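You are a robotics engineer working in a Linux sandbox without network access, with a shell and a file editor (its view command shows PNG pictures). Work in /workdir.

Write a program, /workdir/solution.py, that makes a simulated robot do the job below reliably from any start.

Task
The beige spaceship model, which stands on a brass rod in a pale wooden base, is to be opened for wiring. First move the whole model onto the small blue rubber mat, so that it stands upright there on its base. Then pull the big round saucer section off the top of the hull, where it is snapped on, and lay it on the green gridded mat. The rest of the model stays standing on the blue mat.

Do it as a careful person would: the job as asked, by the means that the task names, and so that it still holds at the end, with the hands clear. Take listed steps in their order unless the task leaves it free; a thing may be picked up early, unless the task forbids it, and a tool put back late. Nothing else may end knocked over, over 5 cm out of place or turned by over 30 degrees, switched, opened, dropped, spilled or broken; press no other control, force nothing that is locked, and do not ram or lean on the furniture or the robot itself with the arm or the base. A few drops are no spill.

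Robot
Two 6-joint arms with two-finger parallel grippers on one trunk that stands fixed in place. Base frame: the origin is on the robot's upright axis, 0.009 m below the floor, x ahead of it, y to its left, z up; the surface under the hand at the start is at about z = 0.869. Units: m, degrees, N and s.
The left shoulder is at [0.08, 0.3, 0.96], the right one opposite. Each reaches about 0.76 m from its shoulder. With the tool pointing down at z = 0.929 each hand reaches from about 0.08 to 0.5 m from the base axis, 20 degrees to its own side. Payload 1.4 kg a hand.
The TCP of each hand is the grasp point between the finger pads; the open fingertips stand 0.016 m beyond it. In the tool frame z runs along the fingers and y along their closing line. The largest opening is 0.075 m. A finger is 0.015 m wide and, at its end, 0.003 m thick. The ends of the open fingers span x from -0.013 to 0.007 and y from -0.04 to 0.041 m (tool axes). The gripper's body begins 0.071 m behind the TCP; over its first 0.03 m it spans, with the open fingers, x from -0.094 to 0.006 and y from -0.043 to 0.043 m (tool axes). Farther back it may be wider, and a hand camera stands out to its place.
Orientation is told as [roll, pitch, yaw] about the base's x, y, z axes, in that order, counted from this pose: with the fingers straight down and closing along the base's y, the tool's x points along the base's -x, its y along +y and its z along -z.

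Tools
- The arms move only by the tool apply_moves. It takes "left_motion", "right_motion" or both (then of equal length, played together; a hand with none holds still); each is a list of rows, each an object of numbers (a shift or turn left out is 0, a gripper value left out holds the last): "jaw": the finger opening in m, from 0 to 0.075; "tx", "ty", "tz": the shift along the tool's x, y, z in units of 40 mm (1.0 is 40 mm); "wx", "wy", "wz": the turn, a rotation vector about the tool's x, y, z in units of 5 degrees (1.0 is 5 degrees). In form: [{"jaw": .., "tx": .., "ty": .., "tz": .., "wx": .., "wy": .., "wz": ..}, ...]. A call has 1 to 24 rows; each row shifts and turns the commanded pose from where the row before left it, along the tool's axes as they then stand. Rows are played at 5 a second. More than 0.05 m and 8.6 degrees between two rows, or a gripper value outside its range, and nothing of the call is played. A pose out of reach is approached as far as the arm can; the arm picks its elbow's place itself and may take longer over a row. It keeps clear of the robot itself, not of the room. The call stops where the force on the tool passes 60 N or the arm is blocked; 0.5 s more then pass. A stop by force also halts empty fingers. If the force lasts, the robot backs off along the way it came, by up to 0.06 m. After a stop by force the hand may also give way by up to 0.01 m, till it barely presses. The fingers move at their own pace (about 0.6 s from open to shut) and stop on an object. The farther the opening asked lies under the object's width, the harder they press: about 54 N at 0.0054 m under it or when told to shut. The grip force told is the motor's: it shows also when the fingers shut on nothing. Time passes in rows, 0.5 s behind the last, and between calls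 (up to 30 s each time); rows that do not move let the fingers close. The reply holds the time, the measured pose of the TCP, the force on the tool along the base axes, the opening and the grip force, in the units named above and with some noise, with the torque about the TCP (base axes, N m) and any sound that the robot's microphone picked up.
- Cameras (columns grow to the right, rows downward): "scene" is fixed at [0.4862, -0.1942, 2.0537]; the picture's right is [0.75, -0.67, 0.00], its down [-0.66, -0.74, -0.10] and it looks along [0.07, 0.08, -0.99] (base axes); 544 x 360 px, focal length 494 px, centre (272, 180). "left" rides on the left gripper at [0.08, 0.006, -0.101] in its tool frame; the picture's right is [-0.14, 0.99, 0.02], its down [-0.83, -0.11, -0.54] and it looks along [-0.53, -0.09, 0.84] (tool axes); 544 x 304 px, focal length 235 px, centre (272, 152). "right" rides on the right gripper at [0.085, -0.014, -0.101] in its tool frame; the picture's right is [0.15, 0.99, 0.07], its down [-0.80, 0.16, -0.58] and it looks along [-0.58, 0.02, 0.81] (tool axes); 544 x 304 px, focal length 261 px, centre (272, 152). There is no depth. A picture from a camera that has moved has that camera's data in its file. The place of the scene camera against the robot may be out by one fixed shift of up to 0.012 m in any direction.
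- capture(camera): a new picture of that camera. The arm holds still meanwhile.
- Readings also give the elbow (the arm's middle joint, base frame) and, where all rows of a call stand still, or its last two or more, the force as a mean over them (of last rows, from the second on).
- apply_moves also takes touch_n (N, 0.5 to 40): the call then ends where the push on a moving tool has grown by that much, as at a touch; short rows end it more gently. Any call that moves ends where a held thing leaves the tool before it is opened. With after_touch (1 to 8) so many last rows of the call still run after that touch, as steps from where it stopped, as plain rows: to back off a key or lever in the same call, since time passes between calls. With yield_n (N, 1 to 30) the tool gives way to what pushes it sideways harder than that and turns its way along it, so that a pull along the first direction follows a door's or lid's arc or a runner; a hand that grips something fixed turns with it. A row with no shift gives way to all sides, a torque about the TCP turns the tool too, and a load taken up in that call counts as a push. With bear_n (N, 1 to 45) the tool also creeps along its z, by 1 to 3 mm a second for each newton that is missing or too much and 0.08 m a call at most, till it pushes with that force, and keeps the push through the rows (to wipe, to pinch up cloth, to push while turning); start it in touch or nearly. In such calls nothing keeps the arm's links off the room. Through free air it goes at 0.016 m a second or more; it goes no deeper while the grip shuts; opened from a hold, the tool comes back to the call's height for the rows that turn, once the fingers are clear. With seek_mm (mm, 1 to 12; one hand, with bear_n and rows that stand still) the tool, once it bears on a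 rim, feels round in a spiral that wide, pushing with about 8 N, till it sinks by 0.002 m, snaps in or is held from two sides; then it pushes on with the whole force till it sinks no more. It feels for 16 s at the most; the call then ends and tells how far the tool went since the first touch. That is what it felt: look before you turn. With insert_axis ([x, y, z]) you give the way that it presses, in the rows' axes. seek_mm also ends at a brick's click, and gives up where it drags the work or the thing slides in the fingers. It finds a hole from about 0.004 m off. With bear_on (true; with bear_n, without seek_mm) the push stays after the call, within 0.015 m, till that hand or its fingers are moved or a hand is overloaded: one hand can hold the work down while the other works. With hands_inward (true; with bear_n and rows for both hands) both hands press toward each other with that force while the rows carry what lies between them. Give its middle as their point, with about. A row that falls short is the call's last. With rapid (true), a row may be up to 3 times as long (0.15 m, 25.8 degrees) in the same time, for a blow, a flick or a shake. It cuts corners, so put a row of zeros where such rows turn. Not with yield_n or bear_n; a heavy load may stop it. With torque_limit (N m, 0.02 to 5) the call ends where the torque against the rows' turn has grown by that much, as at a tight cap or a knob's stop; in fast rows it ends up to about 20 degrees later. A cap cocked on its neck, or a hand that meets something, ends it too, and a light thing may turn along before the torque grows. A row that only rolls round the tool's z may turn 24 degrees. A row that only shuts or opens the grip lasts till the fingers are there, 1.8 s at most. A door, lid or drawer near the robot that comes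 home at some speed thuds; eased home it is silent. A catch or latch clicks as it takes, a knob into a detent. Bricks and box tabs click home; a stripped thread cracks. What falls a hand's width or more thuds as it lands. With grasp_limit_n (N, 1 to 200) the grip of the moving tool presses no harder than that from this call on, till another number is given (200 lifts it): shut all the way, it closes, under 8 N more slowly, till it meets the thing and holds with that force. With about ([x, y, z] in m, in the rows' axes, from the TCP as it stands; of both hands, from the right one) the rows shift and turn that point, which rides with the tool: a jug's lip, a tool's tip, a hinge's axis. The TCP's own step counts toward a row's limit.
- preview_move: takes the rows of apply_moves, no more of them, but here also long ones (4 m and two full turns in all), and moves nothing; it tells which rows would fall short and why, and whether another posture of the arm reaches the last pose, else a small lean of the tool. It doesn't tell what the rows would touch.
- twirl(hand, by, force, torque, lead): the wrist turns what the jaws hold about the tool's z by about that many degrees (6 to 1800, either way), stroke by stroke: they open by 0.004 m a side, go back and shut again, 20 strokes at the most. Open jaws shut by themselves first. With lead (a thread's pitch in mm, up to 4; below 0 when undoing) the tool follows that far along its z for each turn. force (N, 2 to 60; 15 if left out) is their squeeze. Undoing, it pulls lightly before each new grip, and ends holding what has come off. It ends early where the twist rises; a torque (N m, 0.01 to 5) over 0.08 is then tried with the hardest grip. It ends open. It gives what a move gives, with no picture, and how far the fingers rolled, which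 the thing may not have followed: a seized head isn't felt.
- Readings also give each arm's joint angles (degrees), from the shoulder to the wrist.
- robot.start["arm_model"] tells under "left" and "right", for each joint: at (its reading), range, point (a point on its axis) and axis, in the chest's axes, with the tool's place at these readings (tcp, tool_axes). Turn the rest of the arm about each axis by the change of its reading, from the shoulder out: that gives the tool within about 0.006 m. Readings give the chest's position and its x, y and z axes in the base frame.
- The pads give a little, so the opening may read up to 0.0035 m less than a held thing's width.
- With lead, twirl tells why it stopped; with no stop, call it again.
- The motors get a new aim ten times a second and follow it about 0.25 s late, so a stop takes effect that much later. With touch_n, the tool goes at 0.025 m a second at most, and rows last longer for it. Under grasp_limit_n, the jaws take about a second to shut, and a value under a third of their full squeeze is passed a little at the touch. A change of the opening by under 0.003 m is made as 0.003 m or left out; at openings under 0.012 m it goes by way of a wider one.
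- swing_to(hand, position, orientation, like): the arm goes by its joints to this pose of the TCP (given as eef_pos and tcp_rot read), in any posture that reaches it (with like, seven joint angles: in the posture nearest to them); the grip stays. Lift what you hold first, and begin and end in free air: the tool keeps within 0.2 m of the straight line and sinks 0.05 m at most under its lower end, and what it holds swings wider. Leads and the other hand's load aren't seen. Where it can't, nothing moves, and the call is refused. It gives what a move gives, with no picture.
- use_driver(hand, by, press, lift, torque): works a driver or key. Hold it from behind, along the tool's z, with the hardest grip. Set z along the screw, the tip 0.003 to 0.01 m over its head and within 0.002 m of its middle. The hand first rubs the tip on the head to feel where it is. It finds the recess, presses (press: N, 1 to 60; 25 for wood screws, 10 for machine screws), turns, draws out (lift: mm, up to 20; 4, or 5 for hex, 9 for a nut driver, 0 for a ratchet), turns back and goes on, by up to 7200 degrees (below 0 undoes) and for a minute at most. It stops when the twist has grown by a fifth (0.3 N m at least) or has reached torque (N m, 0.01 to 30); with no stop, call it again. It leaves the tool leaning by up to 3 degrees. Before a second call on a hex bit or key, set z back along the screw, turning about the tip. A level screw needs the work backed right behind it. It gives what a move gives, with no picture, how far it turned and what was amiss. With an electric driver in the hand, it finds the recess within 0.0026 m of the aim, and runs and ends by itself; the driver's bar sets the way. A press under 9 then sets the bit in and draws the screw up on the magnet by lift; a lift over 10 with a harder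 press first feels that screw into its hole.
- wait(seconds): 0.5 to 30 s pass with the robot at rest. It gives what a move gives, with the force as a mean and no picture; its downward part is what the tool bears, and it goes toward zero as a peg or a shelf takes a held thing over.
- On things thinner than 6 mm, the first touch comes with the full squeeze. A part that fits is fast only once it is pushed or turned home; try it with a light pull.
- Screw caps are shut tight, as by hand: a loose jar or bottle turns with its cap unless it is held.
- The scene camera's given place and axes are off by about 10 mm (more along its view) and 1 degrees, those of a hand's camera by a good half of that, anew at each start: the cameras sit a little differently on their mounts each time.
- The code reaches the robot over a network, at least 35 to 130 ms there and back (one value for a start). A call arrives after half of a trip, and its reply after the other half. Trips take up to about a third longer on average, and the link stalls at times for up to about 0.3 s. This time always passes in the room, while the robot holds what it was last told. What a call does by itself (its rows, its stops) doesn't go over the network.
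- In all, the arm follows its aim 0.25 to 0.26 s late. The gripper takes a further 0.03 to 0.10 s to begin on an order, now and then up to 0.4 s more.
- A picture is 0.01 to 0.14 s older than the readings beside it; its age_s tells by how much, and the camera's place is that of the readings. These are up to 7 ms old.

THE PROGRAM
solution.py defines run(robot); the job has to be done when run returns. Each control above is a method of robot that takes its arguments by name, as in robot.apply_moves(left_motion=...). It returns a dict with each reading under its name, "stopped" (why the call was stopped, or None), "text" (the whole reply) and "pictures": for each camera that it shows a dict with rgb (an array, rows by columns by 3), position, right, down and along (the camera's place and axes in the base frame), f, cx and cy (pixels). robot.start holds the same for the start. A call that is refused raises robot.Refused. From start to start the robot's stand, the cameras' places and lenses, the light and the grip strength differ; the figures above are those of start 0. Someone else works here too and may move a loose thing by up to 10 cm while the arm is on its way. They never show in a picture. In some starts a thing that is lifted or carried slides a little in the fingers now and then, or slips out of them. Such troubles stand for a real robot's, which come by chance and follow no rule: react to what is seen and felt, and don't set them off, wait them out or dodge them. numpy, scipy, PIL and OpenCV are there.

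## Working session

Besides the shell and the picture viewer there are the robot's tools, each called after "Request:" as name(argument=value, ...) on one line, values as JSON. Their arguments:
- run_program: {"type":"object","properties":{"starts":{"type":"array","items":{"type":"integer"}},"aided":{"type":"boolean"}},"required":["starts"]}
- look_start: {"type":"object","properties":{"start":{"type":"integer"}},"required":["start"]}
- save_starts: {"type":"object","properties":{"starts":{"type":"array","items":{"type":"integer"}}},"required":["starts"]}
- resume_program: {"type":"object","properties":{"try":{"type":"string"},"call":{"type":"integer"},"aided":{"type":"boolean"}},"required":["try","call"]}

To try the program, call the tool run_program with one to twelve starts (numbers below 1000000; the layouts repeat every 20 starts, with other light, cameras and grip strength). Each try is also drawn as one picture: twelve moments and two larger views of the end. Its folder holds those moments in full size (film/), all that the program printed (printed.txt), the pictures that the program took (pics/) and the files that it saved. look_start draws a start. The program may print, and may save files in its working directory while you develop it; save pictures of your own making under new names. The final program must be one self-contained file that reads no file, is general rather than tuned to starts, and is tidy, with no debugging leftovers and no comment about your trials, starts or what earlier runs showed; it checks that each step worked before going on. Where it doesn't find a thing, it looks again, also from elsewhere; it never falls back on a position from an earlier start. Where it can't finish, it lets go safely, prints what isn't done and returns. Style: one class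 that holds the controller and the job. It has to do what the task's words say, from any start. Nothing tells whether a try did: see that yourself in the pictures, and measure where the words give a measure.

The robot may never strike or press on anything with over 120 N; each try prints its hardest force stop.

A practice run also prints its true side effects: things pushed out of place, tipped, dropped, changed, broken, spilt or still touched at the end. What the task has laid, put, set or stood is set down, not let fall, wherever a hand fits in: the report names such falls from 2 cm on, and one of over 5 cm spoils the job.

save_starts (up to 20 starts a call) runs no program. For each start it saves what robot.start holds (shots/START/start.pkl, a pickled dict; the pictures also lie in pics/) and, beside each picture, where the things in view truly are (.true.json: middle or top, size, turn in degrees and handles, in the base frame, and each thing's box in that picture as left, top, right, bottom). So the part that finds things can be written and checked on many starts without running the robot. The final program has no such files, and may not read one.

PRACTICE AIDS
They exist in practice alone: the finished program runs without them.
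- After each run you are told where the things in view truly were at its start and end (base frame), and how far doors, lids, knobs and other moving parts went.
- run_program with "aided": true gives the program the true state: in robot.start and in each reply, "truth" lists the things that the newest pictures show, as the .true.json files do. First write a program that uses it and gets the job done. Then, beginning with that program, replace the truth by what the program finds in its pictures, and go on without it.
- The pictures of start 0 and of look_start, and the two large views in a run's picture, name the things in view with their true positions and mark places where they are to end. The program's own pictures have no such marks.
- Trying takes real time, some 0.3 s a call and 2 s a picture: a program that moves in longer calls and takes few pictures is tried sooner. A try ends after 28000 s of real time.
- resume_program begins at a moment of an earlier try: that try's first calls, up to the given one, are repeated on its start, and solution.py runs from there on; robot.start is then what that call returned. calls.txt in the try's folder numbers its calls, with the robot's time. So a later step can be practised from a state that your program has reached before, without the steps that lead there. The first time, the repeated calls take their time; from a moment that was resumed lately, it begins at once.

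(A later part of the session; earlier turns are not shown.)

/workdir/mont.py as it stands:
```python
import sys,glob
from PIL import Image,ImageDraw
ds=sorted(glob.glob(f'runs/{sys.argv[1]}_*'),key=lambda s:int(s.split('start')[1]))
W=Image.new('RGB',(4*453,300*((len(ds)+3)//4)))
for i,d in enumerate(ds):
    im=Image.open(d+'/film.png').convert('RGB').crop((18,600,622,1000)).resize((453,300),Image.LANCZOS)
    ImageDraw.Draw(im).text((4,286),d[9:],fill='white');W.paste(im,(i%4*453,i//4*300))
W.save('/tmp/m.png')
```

Request:
run_program(starts=[1000,2101,3202,4303,5404,6505,7606,8707,9808,10909])

```text
start 1000: the program ran to its end; ended at 202 s after 117 calls; force stops 0; side effects: none; picture: runs/035_start1000/film.png
truly, at the start (base frame, m): spaceship model middle [0.744, -0.099, 1.041], turned -90.0 degrees; soldering mat top [0.525, 0.029, 0.872], turned -84.0 degrees; green work mat middle [0.452, -0.34, 0.87], turned -90.0 degrees; soft dusting brush middle [0.6, 0.474, 0.873], turned -38.0 degrees; silicone soldering mat middle [0.525, 0.029, 0.871], turned -90.0 degrees; wiring note middle [0.72, -0.333, 0.869], its own corners [[0.619, -0.269, 0.869], [0.621, -0.399, 0.869], [0.821, -0.397, 0.869], [0.819, -0.267, 0.869]], 100% lying open; black lead middle [0.691, -0.485, 0.872]; red lead middle [0.693, -0.496, 0.872]
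truly, at the end (base frame, m): spaceship model middle [0.504, 0.055, 1.046], turned -51.0 degrees; saucer section middle [0.455, -0.352, 0.894], turned -67.0 degrees; green work mat middle [0.452, -0.34, 0.87], turned -90.0 degrees; soft dusting brush middle [0.6, 0.474, 0.873], turned -38.0 degrees
truly, parts that move: fine current knob turns from 0 (shut) to 300 (open) degrees: 0 at the start, 0 to 0 on the way, 0 at the end; current knob turns from 0 (shut) to 300 (open) degrees: 150 at the start, 150 to 150 on the way, 150 at the end; fine voltage knob turns from 0 (shut) to 300 (open) degrees: 0 at the start, 0 to 0 on the way, 0 at the end; voltage knob turns from 0 (shut) to 300 (open) degrees: 0 at the start, 0 to 0 on the way, 0 at the end; power button slides from 0 (shut) to 4 (open) mm: -0 at the start, -0 to -0 on the way, -0 at the end; clamp lever turns from 0 (shut) to 42 (open) degrees: -0 at the start, -0 to -0 on the way, -0 at the end
Done.

start 2101: the program ran to its end; ended at 193 s after 118 calls; force stops 0; side effects: none; picture: runs/035_start2101/film.png
truly, at the start (base frame, m): spaceship model middle [0.73, 0.219, 1.032], turned -84.0 degrees; soldering mat top [0.497, 0.322, 0.862], turned -78.0 degrees; silicone soldering mat middle [0.497, 0.322, 0.862], turned -84.0 degrees; green work mat middle [0.466, -0.054, 0.861], turned -84.0 degrees; barrel plug middle [0.725, -0.4, 0.865], turned -149.0 degrees; blue led board middle [0.663, -0.518, 0.865], turned -62.0 degrees; black lead middle [0.719, -0.171, 0.863]; red lead middle [0.73, -0.174, 0.864]; long crocodile clip middle [0.754, -0.266, 0.862], turned -130.0 degrees; red clip lead middle [0.811, -0.168, 0.863]; wiring note middle [0.732, -0.017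, 0.86], its own corners [[0.624, 0.036, 0.86], [0.64, -0.093, 0.86], [0.839, -0.069, 0.86], [0.823, 0.06, 0.86]], 100% lying open; red led board middle [0.68, -0.644, 0.865], turned -84.0 degrees
truly, at the end (base frame, m): spaceship model middle [0.47, 0.349, 1.037], turned -54.0 degrees; strip of masking tape middle [0.409, 0.444, 1.207], turned -54.0 degrees; blue led board middle [0.663, -0.518, 0.865], turned -62.0 degrees
truly, parts that move: fine current knob turns from 0 (shut) to 300 (open) degrees: 0 at the start, 0 to 0 on the way, 0 at the end; current knob turns from 0 (shut) to 300 (open) degrees: 150 at the start, 150 to 150 on the way, 150 at the end; fine voltage knob turns from 0 (shut) to 300 (open) degrees: 0 at the start, 0 to 0 on the way, 0 at the end; voltage knob turns from 0 (shut) to 300 (open) degrees: 0 at the start, 0 to 0 on the way, 0 at the end; clamp lever turns from 0 (shut) to 42 (open) degrees: -0 at the start, -0 to -0 on the way, -0 at the end
Done.

start 3202: the program ran to its end; ended at 256 s after 166 calls; force stops 0; side effects: none; picture: runs/035_start3202/film.png
truly, at the start (base frame, m): spaceship model middle [0.736, 0.116, 1.029], turned -89.0 degrees; soldering mat top [0.513, 0.239, 0.859], turned -83.0 degrees; silicone soldering mat middle [0.513, 0.239, 0.858], turned -89.0 degrees; green work mat middle [0.449, -0.133, 0.858], turned -89.0 degrees; black lead middle [0.689, -0.276, 0.859]; red lead middle [0.692, -0.289, 0.859]; barrel plug middle [0.677, -0.5, 0.862], turned -152.0 degrees; wiring note middle [0.717, -0.119, 0.856], its own corners [[0.615, -0.057, 0.856], [0.619, -0.187, 0.856], [0.819, -0.18, 0.856], [0.814, -0.051, 0.856]], 100% lying open; blue led board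 middle [0.631, -0.595, 0.861], turned -64.0 degrees; soft dusting brush middle [0.624, 0.635, 0.86], turned -113.0 degrees; soldering iron cord middle [0.843, -0.286, 0.895]
truly, at the end (base frame, m): spaceship model middle [0.485, 0.267, 1.034], turned -46.0 degrees; fine yellow wire middle [0.43, 0.332, 1.112]; strip of masking tape middle [0.411, 0.353, 1.204], turned -46.0 degrees; blue led board middle [0.631, -0.595, 0.861], turned -64.0 degrees
truly, parts that move: fine current knob turns from 0 (shut) to 300 (open) degrees: 0 at the start, 0 to 0 on the way, 0 at the end; current knob turns from 0 (shut) to 300 (open) degrees: 150 at the start, 150 to 150 on the way, 150 at the end; fine voltage knob turns from 0 (shut) to 300 (open) degrees: 0 at the start, 0 to 0 on the way, 0 at the end; voltage knob turns from 0 (shut) to 300 (open) degrees: 0 at the start, 0 to 0 on the way, 0 at the end; heat dial turns from 0 (shut) to 270 (open) degrees: 0 at the start, 0 to 0 on the way, 0 at the end; clamp lever turns from 0 (shut) to 42 (open) degrees: -0 at the start, -0 to -0 on the way, -0 at the end
Done.

start 4303: the program ran to its end; ended at 195 s after 116 calls; force stops 0; side effects: none; picture: runs/035_start4303/film.png
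truly, at the start (base frame, m): spaceship model middle [0.754, -0.103, 1.032], turned -89.0 degrees; soldering mat top [0.53, 0.019, 0.862], turned -83.0 degrees; green work mat middle [0.469, -0.352, 0.861], turned -89.0 degrees; soft dusting brush middle [0.634, 0.424, 0.864], turned -70.0 degrees; silicone soldering mat middle [0.53, 0.019, 0.862], turned -89.0 degrees; red paint brush middle [0.674, 0.499, 0.864], turned -60.0 degrees; wiring note middle [0.736, -0.337, 0.86], its own corners [[0.633, -0.276, 0.86], [0.639, -0.406, 0.86], [0.838, -0.398, 0.86], [0.833, -0.268, 0.86]], 100% lying open; black lead middle [0.713, -0.485, 0.864]; red lead middle [0.712, -0.505, 0.863]; sanding block middle [0.647, 0.632, 0.875], turned -89.0 degrees
truly, at the end (base frame, m): spaceship model middle [0.51, 0.04, 1.037], turned -50.0 degrees; saucer section middle [0.462, -0.362, 0.885], turned -68.0 degrees; green work mat middle [0.469, -0.352, 0.861], turned -89.0 degrees; soft dusting brush middle [0.634, 0.424, 0.864], turned -70.0 degrees; sanding block middle [0.647, 0.632, 0.875], turned -89.0 degrees; red paint brush middle [0.674, 0.499, 0.864], turned -60.0 degrees
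truly, parts that move: fine current knob turns from 0 (shut) to 300 (open) degrees: 0 at the start, 0 to 0 on the way, 0 at the end; current knob turns from 0 (shut) to 300 (open) degrees: 150 at the start, 150 to 150 on the way, 150 at the end; fine voltage knob turns from 0 (shut) to 300 (open) degrees: 0 at the start, 0 to 0 on the way, 0 at the end; voltage knob turns from 0 (shut) to 300 (open) degrees: 0 at the start, 0 to 0 on the way, 0 at the end; clamp lever turns from 0 (shut) to 42 (open) degrees: -0 at the start, -0 to -0 on the way, -0 at the end
Done.

start 5404: the program ran to its end; ended at 201 s after 126 calls; force stops 0; side effects: none; picture: runs/035_start5404/film.png
truly, at the start (base frame, m): spaceship model middle [0.754, 0.206, 1.028], turned -85.0 degrees; soldering mat top [0.522, 0.311, 0.858], turned -79.0 degrees; silicone soldering mat middle [0.522, 0.311, 0.858], turned -85.0 degrees; green work mat middle [0.488, -0.064, 0.857], turned -85.0 degrees; red lead middle [0.743, -0.194, 0.859]; black lead middle [0.739, -0.18, 0.859]; barrel plug middle [0.743, -0.413, 0.861], turned -150.0 degrees; blue led board middle [0.643, -0.575, 0.86], turned -130.0 degrees; long crocodile clip middle [0.781, -0.239, 0.858], turned -142.0 degrees; wiring note middle [0.753, -0.03, 0.856], its own corners [[0.646, 0.023, 0.856], [0.661, -0.106, 0.856], [0.86, -0.083, 0.856], [0.845, 0.046, 0.856]], 100% lying open
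truly, at the end (base frame, m): spaceship model middle [0.5, 0.336, 1.033], turned -55.0 degrees; strip of masking tape middle [0.44, 0.432, 1.203], turned -55.0 degrees; fine enamelled wire middle [0.487, 0.309, 1.037]; blue led board middle [0.643, -0.575, 0.86], turned -130.0 degrees
truly, parts that move: fine current knob turns from 0 (shut) to 300 (open) degrees: 0 at the start, 0 to 0 on the way, 0 at the end; current knob turns from 0 (shut) to 300 (open) degrees: 150 at the start, 150 to 150 on the way, 150 at the end; fine voltage knob turns from 0 (shut) to 300 (open) degrees: 0 at the start, 0 to 0 on the way, 0 at the end; voltage knob turns from 0 (shut) to 300 (open) degrees: 0 at the start, 0 to 0 on the way, 0 at the end; earth terminal turns from 0 (shut) to 360 (open) degrees: 0 at the start, 0 to 0 on the way, 0 at the end; red rocker switch turns from -12 (shut) to 12 (open) degrees: -12 at the start, -12 to -12 on the way, -12 at the end; heat dial turns from 0 (shut) to 270 (open) degrees: 0 at the start, 0 to 0 on the way, 0 at the end; clamp lever turns from 0 (shut) to 42 (open) degrees: -0 at the start, -0 to -0 on the way, -0 at the end
Done.

start 6505: the program ran to its end; ended at 191 s after 120 calls; force stops 0; side effects: none; picture: runs/035_start6505/film.png
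truly, at the start (base frame, m): spaceship model middle [0.749, 0.19, 1.034], turned -88.0 degrees; soldering mat top [0.525, 0.31, 0.865], turned -82.0 degrees; silicone soldering mat middle [0.525, 0.31, 0.864], turned -88.0 degrees; green work mat middle [0.467, -0.062, 0.863], turned -88.0 degrees; barrel plug middle [0.7, -0.426, 0.867], turned -155.0 degrees; red lead middle [0.718, -0.204, 0.865]; black lead middle [0.714, -0.19, 0.865]; long crocodile clip middle [0.731, -0.233, 0.864], turned -136.0 degrees; red clip lead middle [0.785, -0.143, 0.863]; wiring note middle [0.734, -0.045, 0.862], its own corners [[0.631, 0.015, 0.862], [0.637, -0.114, 0.862], [0.837, -0.104, 0.862], [0.83, 0.025, 0.862]], 100% lying open
truly, at the end (base frame, m): spaceship model middle [0.504, 0.341, 1.039], turned -58.0 degrees; strip of masking tape middle [0.45, 0.44, 1.21], turned -58.0 degrees; fine enamelled wire middle [0.49, 0.314, 1.044]
truly, parts that move: heat dial turns from 0 (shut) to 270 (open) degrees: 0 at the start, 0 to 0 on the way, 0 at the end; fine current knob turns from 0 (shut) to 300 (open) degrees: 0 at the start, 0 to 0 on the way, 0 at the end; current knob turns from 0 (shut) to 300 (open) degrees: 150 at the start, 150 to 150 on the way, 150 at the end; fine voltage knob turns from 0 (shut) to 300 (open) degrees: 0 at the start, 0 to 0 on the way, 0 at the end; minus terminal turns from 0 (shut) to 360 (open) degrees: -0 at the start, -0 to -0 on the way, -0 at the end; voltage knob turns from 0 (shut) to 300 (open) degrees: 0 at the start, 0 to 0 on the way, 0 at the end; earth terminal turns from 0 (shut) to 360 (open) degrees: 0 at the start, 0 to 0 on the way, 0 at the end; power button slides from 0 (shut) to 4 (open) mm: -0 at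 the start, -0 to -0 on the way, -0 at the end
Done.

start 7606: the program ran to its end; ended at 195 s after 117 calls; force stops 0; side effects: none; picture: runs/035_start7606/film.png
truly, at the start (base frame, m): spaceship model middle [0.716, 0.096, 1.033], turned -91.0 degrees; soldering mat top [0.497, 0.226, 0.863], turned -85.0 degrees; silicone soldering mat middle [0.497, 0.226, 0.862], turned -91.0 degrees; green work mat middle [0.422, -0.143, 0.861], turned -91.0 degrees; black lead middle [0.66, -0.29, 0.863]; red lead middle [0.662, -0.3, 0.863]; barrel plug middle [0.639, -0.517, 0.866], turned -156.0 degrees; wiring note middle [0.69, -0.138, 0.86], its own corners [[0.589, -0.073, 0.86], [0.59, -0.203, 0.86], [0.79, -0.202, 0.86], [0.789, -0.072, 0.86]], 100% lying open; red clip lead middle [0.736, -0.245, 0.861]; blue led board middle [0.575, -0.653, 0.865], turned -47.0 degrees; soft dusting brush middle [0.556, 0.679, 0.864], turned -91.0 degrees; soldering iron cord middle [0.818, -0.302, 0.898]; soldering iron middle [0.842, -0.297, 1.008], turned -91.0 degrees; red paint brush middle [0.689, 0.644, 0.864], turned -94.0 degrees
truly, at the end (base frame, m): spaceship model middle [0.469, 0.256, 1.037], turned -51.0 degrees; fine yellow wire middle [0.421, 0.326, 1.116]; strip of masking tape middle [0.403, 0.348, 1.208], turned -51.0 degrees; blue led board middle [0.575, -0.653, 0.865], turned -47.0 degrees; barrel plug middle [0.639, -0.517, 0.866], turned -156.0 degrees; red led board middle [0.565, -0.755, 0.865], turned -91.0 degrees; saucer section middle [0.433, -0.159, 0.885], turned -36.0 degrees; soft dusting brush middle [0.556, 0.679, 0.864], turned -91.0 degrees; green work mat middle [0.422, -0.143, 0.861], turned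 -91.0 degrees
truly, parts that move: fine current knob turns from 0 (shut) to 300 (open) degrees: 0 at the start, 0 to 0 on the way, 0 at the end; current knob turns from 0 (shut) to 300 (open) degrees: 150 at the start, 150 to 150 on the way, 150 at the end; fine voltage knob turns from 0 (shut) to 300 (open) degrees: 0 at the start, 0 to 0 on the way, 0 at the end; voltage knob turns from 0 (shut) to 300 (open) degrees: 0 at the start, 0 to 0 on the way, 0 at the end; clamp lever turns from 0 (shut) to 42 (open) degrees: -0 at the start, -0 to -0 on the way, -0 at the end
Done.

start 8707: the program ran to its end; ended at 313 s after 162 calls; force stops 0; side effects: none; picture: runs/035_start8707/film.png
truly, at the start (base frame, m): spaceship model middle [0.749, -0.131, 1.028], turned -86.0 degrees; soldering mat top [0.521, -0.02, 0.859], turned -80.0 degrees; green work mat middle [0.477, -0.394, 0.857], turned -86.0 degrees; soft dusting brush middle [0.587, 0.397, 0.859], turned -116.0 degrees; red paint brush middle [0.669, 0.411, 0.859], turned -92.0 degrees; silicone soldering mat middle [0.521, -0.02, 0.858], turned -86.0 degrees; wiring note middle [0.743, -0.367, 0.856], its own corners [[0.637, -0.311, 0.856], [0.649, -0.44, 0.856], [0.848, -0.423, 0.856], [0.837, -0.293, 0.856]], 100% lying open; sanding block middle [0.608, 0.597, 0.87], turned -86.0 degrees; ribbed paint test plate middle [0.763, 0.441, 0.858], turned -128.0 degrees; black lead middle [0.725, -0.521, 0.859]; red lead middle [0.729, -0.531, 0.859]; red clip lead middle [0.793, -0.461, 0.857]; hull cover middle [0.718, 0.595, 0.86], turned -86.0 degrees; long crocodile clip middle [0.762, -0.564, 0.858], turned -89.0 degrees; wooden stirring stick middle [0.84, 0.374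, 0.856], turned -21.0 degrees
truly, at the end (base frame, m): spaceship model middle [0.496, -0.001, 1.033], turned -47.0 degrees; saucer section middle [0.481, -0.405, 0.881], turned -73.0 degrees; green work mat middle [0.477, -0.394, 0.857], turned -86.0 degrees; sanding block middle [0.608, 0.597, 0.87], turned -86.0 degrees
truly, parts that move: fine current knob turns from 0 (shut) to 300 (open) degrees: 0 at the start, 0 to 0 on the way, 0 at the end; current knob turns from 0 (shut) to 300 (open) degrees: 150 at the start, 150 to 150 on the way, 150 at the end; fine voltage knob turns from 0 (shut) to 300 (open) degrees: 0 at the start, 0 to 0 on the way, 0 at the end; power button slides from 0 (shut) to 4 (open) mm: -0 at the start, -0 to -0 on the way, -0 at the end; voltage knob turns from 0 (shut) to 300 (open) degrees: 0 at the start, 0 to 0 on the way, 0 at the end; clamp lever turns from 0 (shut) to 42 (open) degrees: -0 at the start, -0 to -0 on the way, -0 at the end
Done.

start 9808: the program ran to its end; ended at 190 s after 114 calls; force stops 0; side effects: none; picture: runs/035_start9808/film.png
truly, at the start (base frame, m): spaceship model middle [0.731, -0.108, 1.038], turned -92.0 degrees; soldering mat top [0.515, 0.027, 0.868], turned -86.0 degrees; green work mat middle [0.431, -0.34, 0.867], turned -92.0 degrees; soft dusting brush middle [0.615, 0.449, 0.869], turned -84.0 degrees; silicone soldering mat middle [0.515, 0.027, 0.867], turned -92.0 degrees; red paint brush middle [0.709, 0.421, 0.869], turned -123.0 degrees; wiring note middle [0.699, -0.341, 0.865], its own corners [[0.6, -0.274, 0.865], [0.598, -0.404, 0.865], [0.798, -0.408, 0.865], [0.8, -0.278, 0.865]], 100% lying open; black lead middle [0.665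, -0.493, 0.868]; red lead middle [0.671, -0.5, 0.868]; sanding block middle [0.667, 0.632, 0.88], turned -92.0 degrees; ribbed paint test plate middle [0.806, 0.456, 0.868], turned -110.0 degrees
truly, at the end (base frame, m): spaceship model middle [0.493, 0.057, 1.042], turned -53.0 degrees; saucer section middle [0.429, -0.353, 0.891], turned -66.0 degrees; green work mat middle [0.431, -0.34, 0.867], turned -92.0 degrees; soft dusting brush middle [0.615, 0.449, 0.869], turned -84.0 degrees; strip of masking tape middle [0.43, 0.151, 1.213], turned -53.0 degrees
truly, parts that move: fine current knob turns from 0 (shut) to 300 (open) degrees: 0 at the start, 0 to 0 on the way, 0 at the end; current knob turns from 0 (shut) to 300 (open) degrees: 150 at the start, 150 to 150 on the way, 150 at the end; fine voltage knob turns from 0 (shut) to 300 (open) degrees: 0 at the start, 0 to 0 on the way, 0 at the end; voltage knob turns from 0 (shut) to 300 (open) degrees: 0 at the start, 0 to 0 on the way, 0 at the end; clamp lever turns from 0 (shut) to 42 (open) degrees: -0 at the start, -0 to -0 on the way, -0 at the end
Done.

start 10909: the program ran to its end; ended at 194 s after 117 calls; force stops 0; side effects: none; picture: runs/035_start10909/film.png
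truly, at the start (base frame, m): spaceship model middle [0.707, 0.184, 1.024], turned -89.0 degrees; soldering mat top [0.484, 0.306, 0.855], turned -83.0 degrees; silicone soldering mat middle [0.484, 0.306, 0.854], turned -89.0 degrees; green work mat middle [0.421, -0.066, 0.853], turned -89.0 degrees; black lead middle [0.661, -0.212, 0.856]; barrel plug middle [0.65, -0.432, 0.857], turned -154.0 degrees; red lead middle [0.67, -0.212, 0.855]; blue led board middle [0.519, -0.591, 0.857], turned -38.0 degrees; wiring note middle [0.689, -0.051, 0.852], its own corners [[0.586, 0.01, 0.852], [0.591, -0.12, 0.852], [0.791, -0.112, 0.852], [0.786, 0.018, 0.852]], 100% lying open; red led board middle [0.584, -0.672, 0.857], turned -89.0 degrees; soldering iron cord middle [0.819, -0.209, 0.89]; strip of masking tape middle [0.712, 0.297, 1.195], turned -89.0 degrees
truly, at the end (base frame, m): spaceship model middle [0.455, 0.331, 1.029], turned -49.0 degrees; fine enamelled wire middle [0.445, 0.303, 1.034]; deflector dish middle [0.558, 0.223, 1.178], turned -49.0 degrees; fine yellow wire middle [0.405, 0.4, 1.108]; saucer section middle [0.424, -0.07, 0.877], turned -32.0 degrees; blue led board middle [0.519, -0.591, 0.857], turned -38.0 degrees; strip of masking tape middle [0.387, 0.422, 1.2], turned -49.0 degrees; green work mat middle [0.421, -0.066, 0.853], turned -89.0 degrees; silicone soldering mat middle [0.484, 0.306, 0.854], turned -89.0 degrees; red led board middle [0.584, -0.672, 0.857], turned -89.0 degrees
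truly, parts that move: fine current knob turns from 0 (shut) to 300 (open) degrees: 0 at the start, 0 to 0 on the way, 0 at the end; current knob turns from 0 (shut) to 300 (open) degrees: 150 at the start, 150 to 150 on the way, 150 at the end; fine voltage knob turns from 0 (shut) to 300 (open) degrees: 0 at the start, 0 to 0 on the way, 0 at the end; voltage knob turns from 0 (shut) to 300 (open) degrees: 0 at the start, 0 to 0 on the way, 0 at the end; clamp lever turns from 0 (shut) to 42 (open) degrees: -0 at the start, -0 to -0 on the way, -0 at the end
Done.
```

```bash
cd /workdir && cmp main.py solution.py && echo same; python3 mont.py 035; ls runs | tail -15; ls runs/035_start3202; cat runs/035_start3202/printed.txt; cat runs/035_start8707/printed.txt
```

```text
same
034_start70
034_start71
034_start73
034_start74
034_start75
035_start1000
035_start10909
035_start2101
035_start3202
035_start4303
035_start5404
035_start6505
035_start7606
035_start8707
035_start9808
calls.txt
film
film.png
pics
printed.txt
solution.py
Done.
Done.
```

View /tmp/m.png

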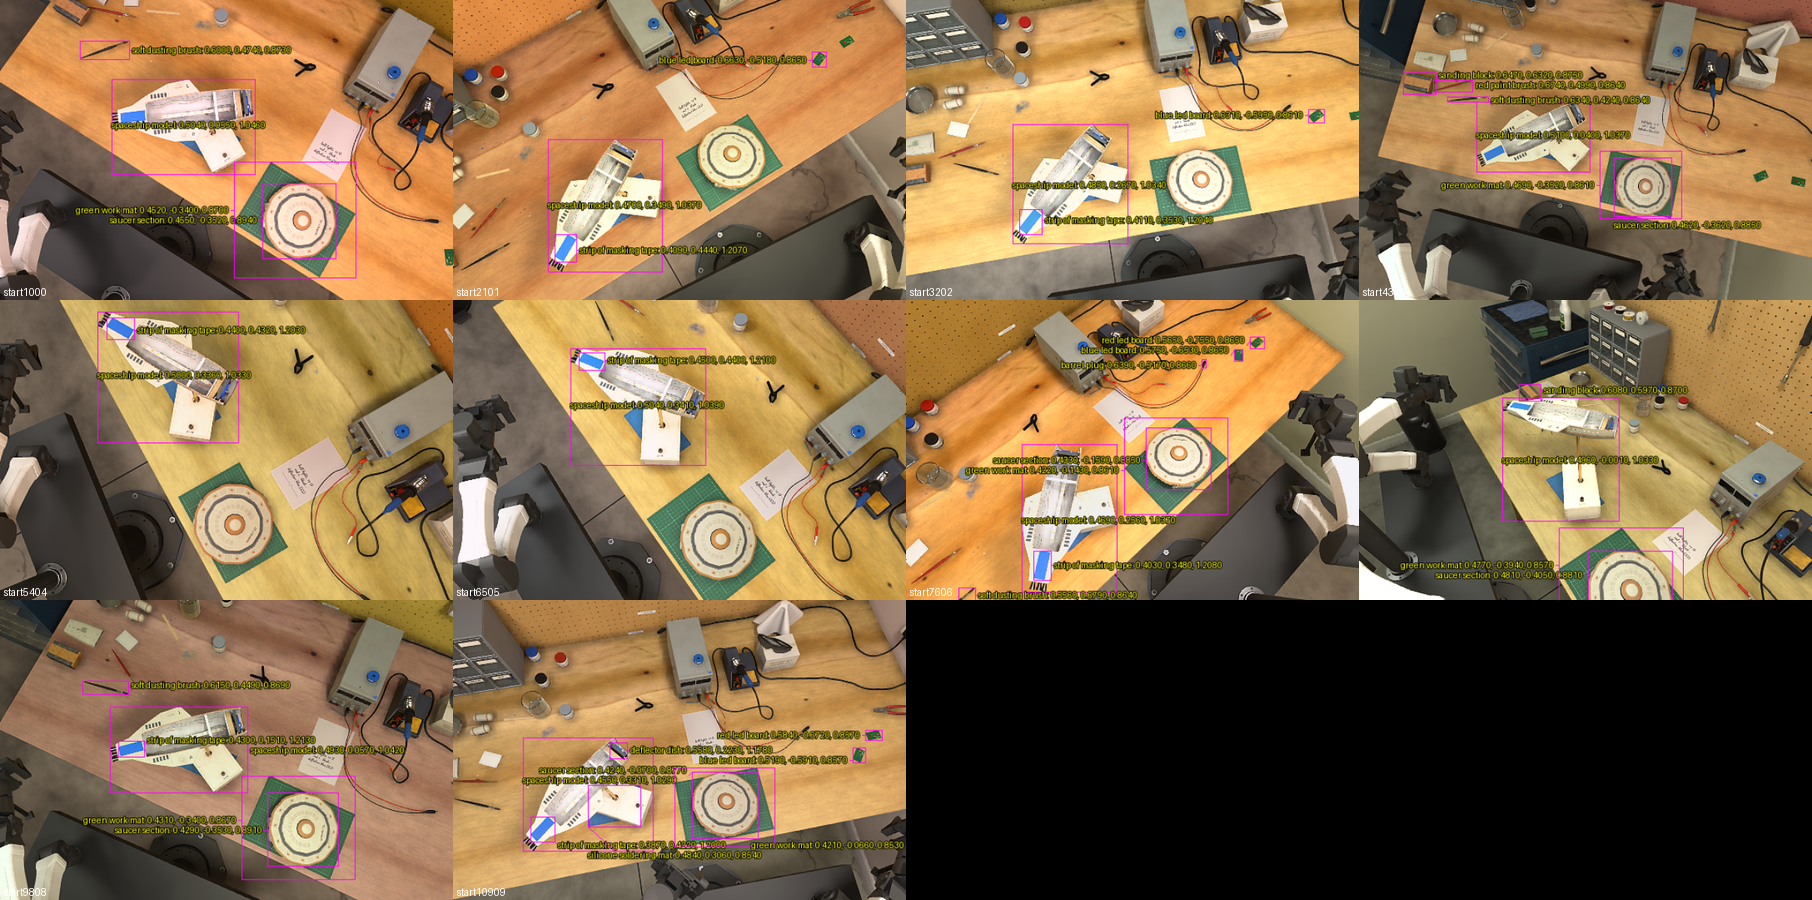

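View /workdir/runs/035_start3202/film.png

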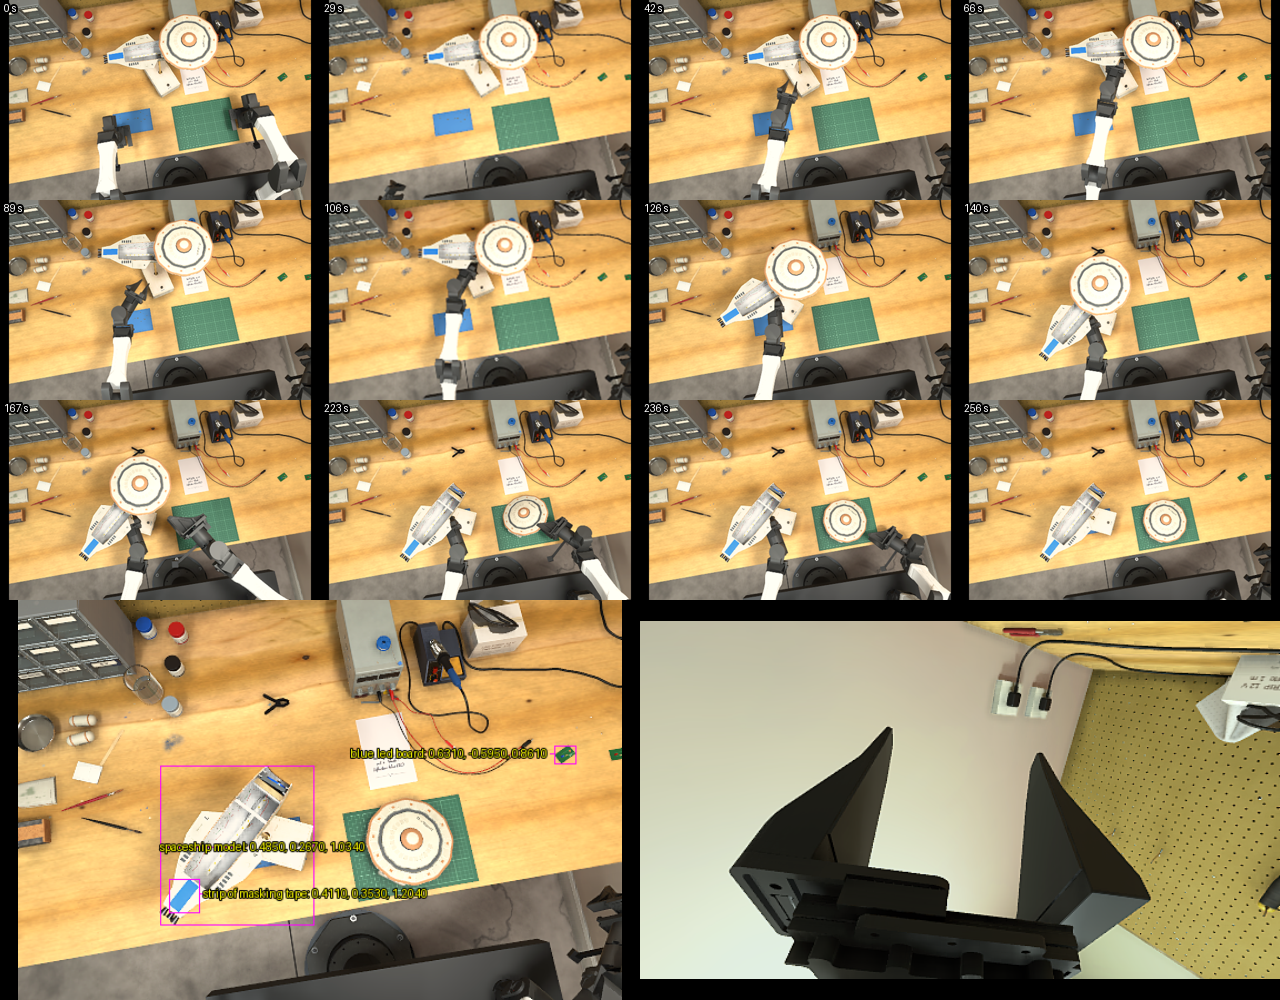

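View /workdir/runs/035_start8707/film.png

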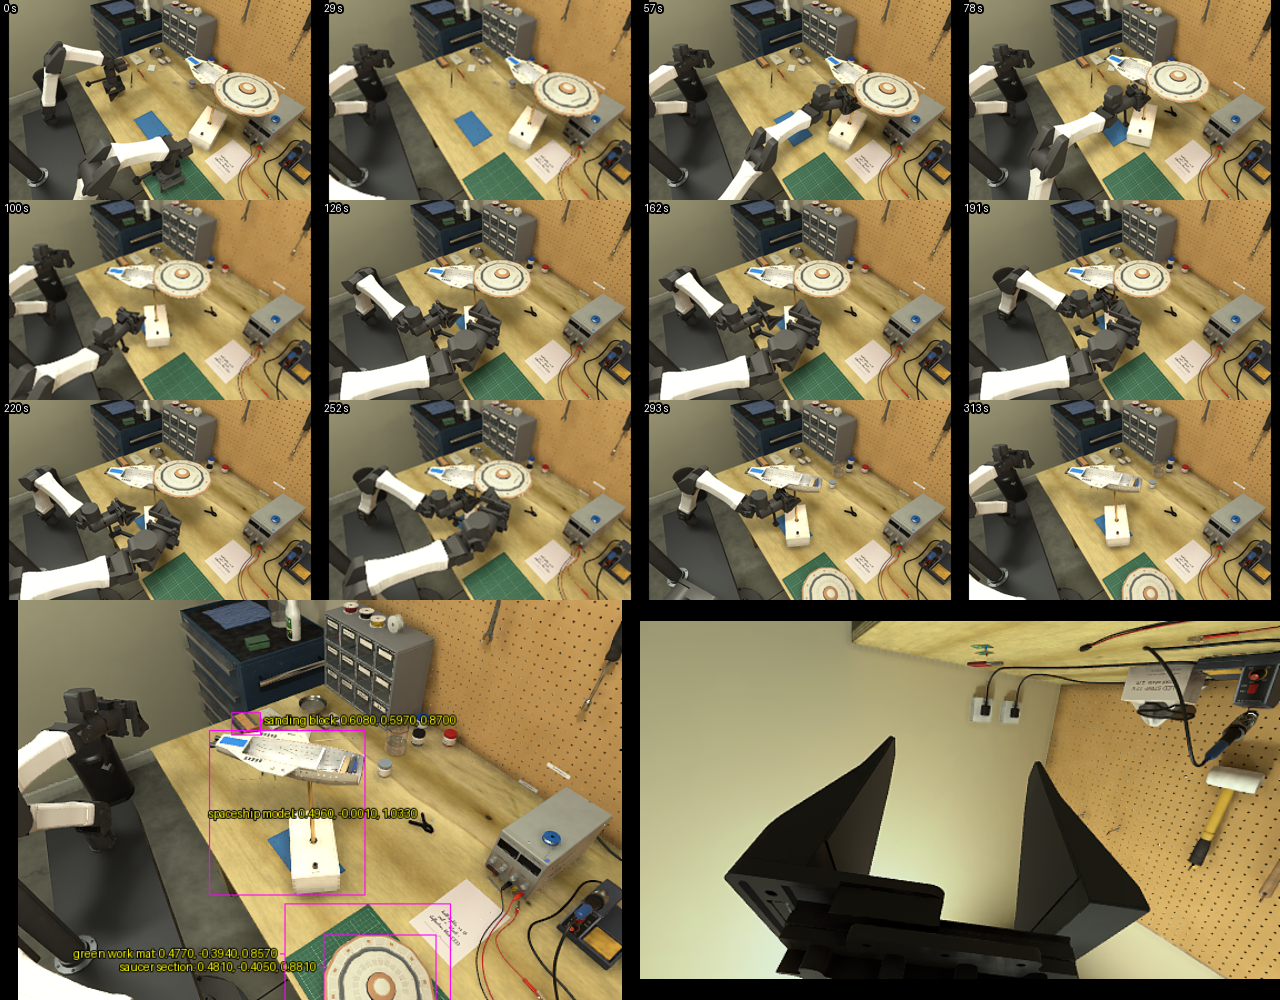

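```bash
cd /workdir && cut -c1-150 runs/035_start3202/calls.txt | head -170
```

```text
1 1.8 s apply_moves
2 5.6 s apply_moves
3 5.6 s capture
4 7.7 s apply_moves
5 11.5 s apply_moves
6 11.6 s capture
7 11.9 s capture
8 23.3 s apply_moves
9 23.4 s capture
10 24.0 s capture
11 28.8 s apply_moves
12 32.8 s apply_moves
13 32.9 s capture
14 33.5 s capture
15 34.1 s capture
16 37.6 s apply_moves
17 37.7 s capture
18 38.2 s capture
19 40.5 s apply_moves
20 41.4 s apply_moves
21 42.4 s apply_moves
22 42.5 s capture
23 43.0 s capture
24 45.8 s apply_moves
25 45.9 s capture
26 46.4 s capture
27 49.0 s apply_moves
28 49.9 s apply_moves
29 50.0 s capture
30 50.5 s capture
31 52.0 s apply_moves
32 53.0 s apply_moves
33 54.0 s apply_moves
34 54.0 s capture
35 54.5 s capture
36 57.2 s apply_moves
37 59.5 s apply_moves
38 60.7 s apply_moves
39 62.5 s apply_moves
40 64.5 s apply_moves
41 65.4 s apply_moves
42 66.4 s apply_moves
43 66.5 s capture
44 70.7 s apply_moves
45 70.8 s capture
46 73.7 s apply_moves
47 76.3 s apply_moves
48 77.3 s apply_moves
49 80.3 s apply_moves
50 81.6 s apply_moves
51 81.7 s capture
52 85.1 s apply_moves
53 85.2 s capture
54 85.7 s capture
55 87.8 s apply_moves
56 88.8 s apply_moves
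57 88.9 s capture
58 89.3 s capture
59 92.1 s apply_moves
60 93.0 s apply_moves
61 93.1 s capture
62 93.6 s capture
63 96.3 s apply_moves
64 97.3 s apply_moves
65 98.3 s apply_moves
66 98.3 s capture
67 98.8 s capture
68 101.0 s apply_moves
69 105.6 s apply_moves
70 106.9 s apply_moves
71 108.1 s apply_moves
72 109.5 s apply_moves
73 111.4 s apply_moves
74 112.8 s apply_moves
75 112.9 s capture
76 116.2 s apply_moves
77 117.2 s apply_moves
78 117.2 s capture
79 120.3 s apply_moves
80 120.3 s capture
81 123.2 s apply_moves
82 123.2 s capture
83 126.3 s apply_moves
84 126.3 s capture
85 129.2 s apply_moves
86 129.3 s capture
87 132.2 s apply_moves
88 132.2 s capture
89 135.7 s apply_moves
90 136.7 s apply_moves
91 139.5 s apply_moves
92 139.6 s capture
93 141.8 s apply_moves
94 143.4 s apply_moves
95 146.2 s apply_moves
96 147.5 s apply_moves
97 147.6 s capture
98 153.8 s apply_moves
99 154.8 s apply_moves
100 154.8 s capture
101 155.3 s capture
102 157.7 s apply_moves
103 158.6 s apply_moves
104 158.7 s capture
105 159.2 s capture
106 161.9 s apply_moves
107 162.8 s apply_moves
108 162.9 s capture
109 163.4 s capture
110 165.8 s apply_moves
111 166.8 s apply_moves
112 166.8 s capture
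113 167.4 s capture
114 168.9 s apply_moves
115 169.9 s apply_moves
116 170.9 s apply_moves
117 170.9 s capture
118 171.4 s capture
119 173.6 s apply_moves
120 174.6 s apply_moves
121 174.7 s capture
122 176.0 s apply_moves
123 177.6 s apply_moves
124 177.6 s capture
125 180.4 s apply_moves
126 180.4 s capture
127 182.8 s apply_moves
128 183.8 s apply_moves
129 183.9 s capture
130 185.3 s apply_moves
131 185.3 s capture
132 189.1 s apply_moves
133 190.9 s apply_moves
134 192.3 s apply_moves
135 193.7 s apply_moves
136 195.0 s apply_moves
137 196.4 s apply_moves
138 197.8 s apply_moves
139 199.2 s apply_moves
140 200.7 s apply_moves
141 202.7 s apply_moves
142 205.4 s apply_moves
143 209.8 s apply_moves
144 215.0 s apply_moves
145 218.8 s apply_moves
146 222.9 s apply_moves
147 223.0 s capture
148 225.2 s apply_moves
149 226.2 s apply_moves
150 226.3 s capture
151 229.9 s apply_moves
152 231.5 s apply_moves
153 232.7 s apply_moves
154 233.8 s apply_moves
155 236.2 s apply_moves
156 236.3 s capture
157 238.6 s apply_moves
158 239.8 s apply_moves
159 240.8 s apply_moves
160 241.7 s apply_moves
161 244.5 s apply_moves
162 245.7 s apply_moves
163 249.9 s apply_moves
164 255.4 s apply_moves
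165 256.2 s apply_moves
166 256.2 s capture
```

```bash
cd /workdir && cut -c1-150 runs/035_start8707/calls.txt | sed -n 60,162p | paste - - ; ls runs/035_start8707/pics | grep png | tr '\n' ' '
```

```text
60 84.6 s capture	61 87.5 s apply_moves
62 87.5 s capture	63 90.8 s apply_moves
64 91.7 s apply_moves	65 94.5 s apply_moves
66 94.5 s capture	67 96.7 s apply_moves
68 97.6 s apply_moves	69 100.4 s apply_moves
70 101.6 s apply_moves	71 101.6 s capture
72 108.2 s apply_moves	73 114.5 s apply_moves
74 116.7 s apply_moves	75 116.7 s capture
76 122.9 s capture	77 124.6 s apply_moves
78 125.5 s apply_moves	79 125.6 s capture
80 131.9 s capture	81 134.6 s apply_moves
82 135.6 s apply_moves	83 135.6 s capture
84 141.6 s capture	85 144.0 s apply_moves
86 144.0 s capture	87 152.3 s apply_moves
88 153.5 s apply_moves	89 153.5 s capture
90 161.3 s apply_moves	91 162.3 s apply_moves
92 162.3 s capture	93 168.2 s capture
94 169.8 s apply_moves	95 170.8 s apply_moves
96 171.8 s apply_moves	97 171.8 s capture
98 177.6 s capture	99 180.3 s apply_moves
100 181.3 s apply_moves	101 181.3 s capture
102 187.4 s capture	103 190.0 s apply_moves
104 191.0 s apply_moves	105 191.0 s capture
106 199.9 s apply_moves	107 201.2 s apply_moves
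108 201.3 s capture	109 209.0 s apply_moves
110 210.0 s apply_moves	111 210.1 s capture
112 216.2 s capture	113 217.7 s apply_moves
114 218.6 s apply_moves	115 219.6 s apply_moves
116 219.6 s capture	117 225.6 s capture
118 228.3 s apply_moves	119 229.3 s apply_moves
120 229.3 s capture	121 235.2 s capture
122 237.6 s apply_moves	123 237.6 s capture
124 243.1 s capture	125 244.8 s apply_moves
126 245.8 s apply_moves	127 245.8 s capture
128 247.1 s apply_moves	129 248.1 s apply_moves
130 249.0 s apply_moves	131 249.1 s capture
132 251.8 s apply_moves	133 251.8 s capture
134 254.3 s apply_moves	135 255.3 s apply_moves
136 255.3 s capture	137 259.1 s apply_moves
138 260.9 s apply_moves	139 262.3 s apply_moves
140 263.6 s apply_moves	141 265.0 s apply_moves
142 266.4 s apply_moves	143 269.8 s apply_moves
144 274.1 s apply_moves	145 277.5 s apply_moves
146 281.8 s apply_moves	147 281.9 s capture
148 286.3 s apply_moves	149 287.4 s apply_moves
150 288.6 s apply_moves	151 289.8 s apply_moves
152 292.6 s apply_moves	153 292.6 s capture
154 295.0 s apply_moves	155 296.1 s apply_moves
156 297.1 s apply_moves	157 299.9 s apply_moves
158 301.4 s apply_moves	159 305.0 s apply_moves
160 310.4 s apply_moves	161 312.6 s apply_moves
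162 312.7 s capture	
000_left.png 000_right.png 000_scene.png 004_left.png 008_right.png 009_scene.png 012_scene.png 013_left.png 017_scene.png 018_right.png 019_scene.png 021_scene.png 022_right.png 025_scene.png 026_right.png 029_scene.png 030_right.png 033_scene.png 034_right.png 038_scene.png 039_right.png 043_scene.png 044_right.png 055_scene.png 057_scene.png 059_scene.png 061_scene.png 064_scene.png 066_scene.png 068_scene.png 073_scene.png 079_scene.png 085_scene.png 086_left.png 090_scene.png 091_left.png 095_scene.png 096_left.png 099_scene.png 103_scene.png 107_scene.png 108_left.png 113_scene.png 114_left.png 118_scene.png 119_left.png 123_scene.png 127_scene.png 130_scene.png 131_left.png 135_scene.png 136_left.png 139_scene.png 140_left.png 142_scene.png 143_left.png 146_right.png 150_right.png 153_right.png 156_right.png 169_scene.png 175_scene.png 185_scene.png 
```

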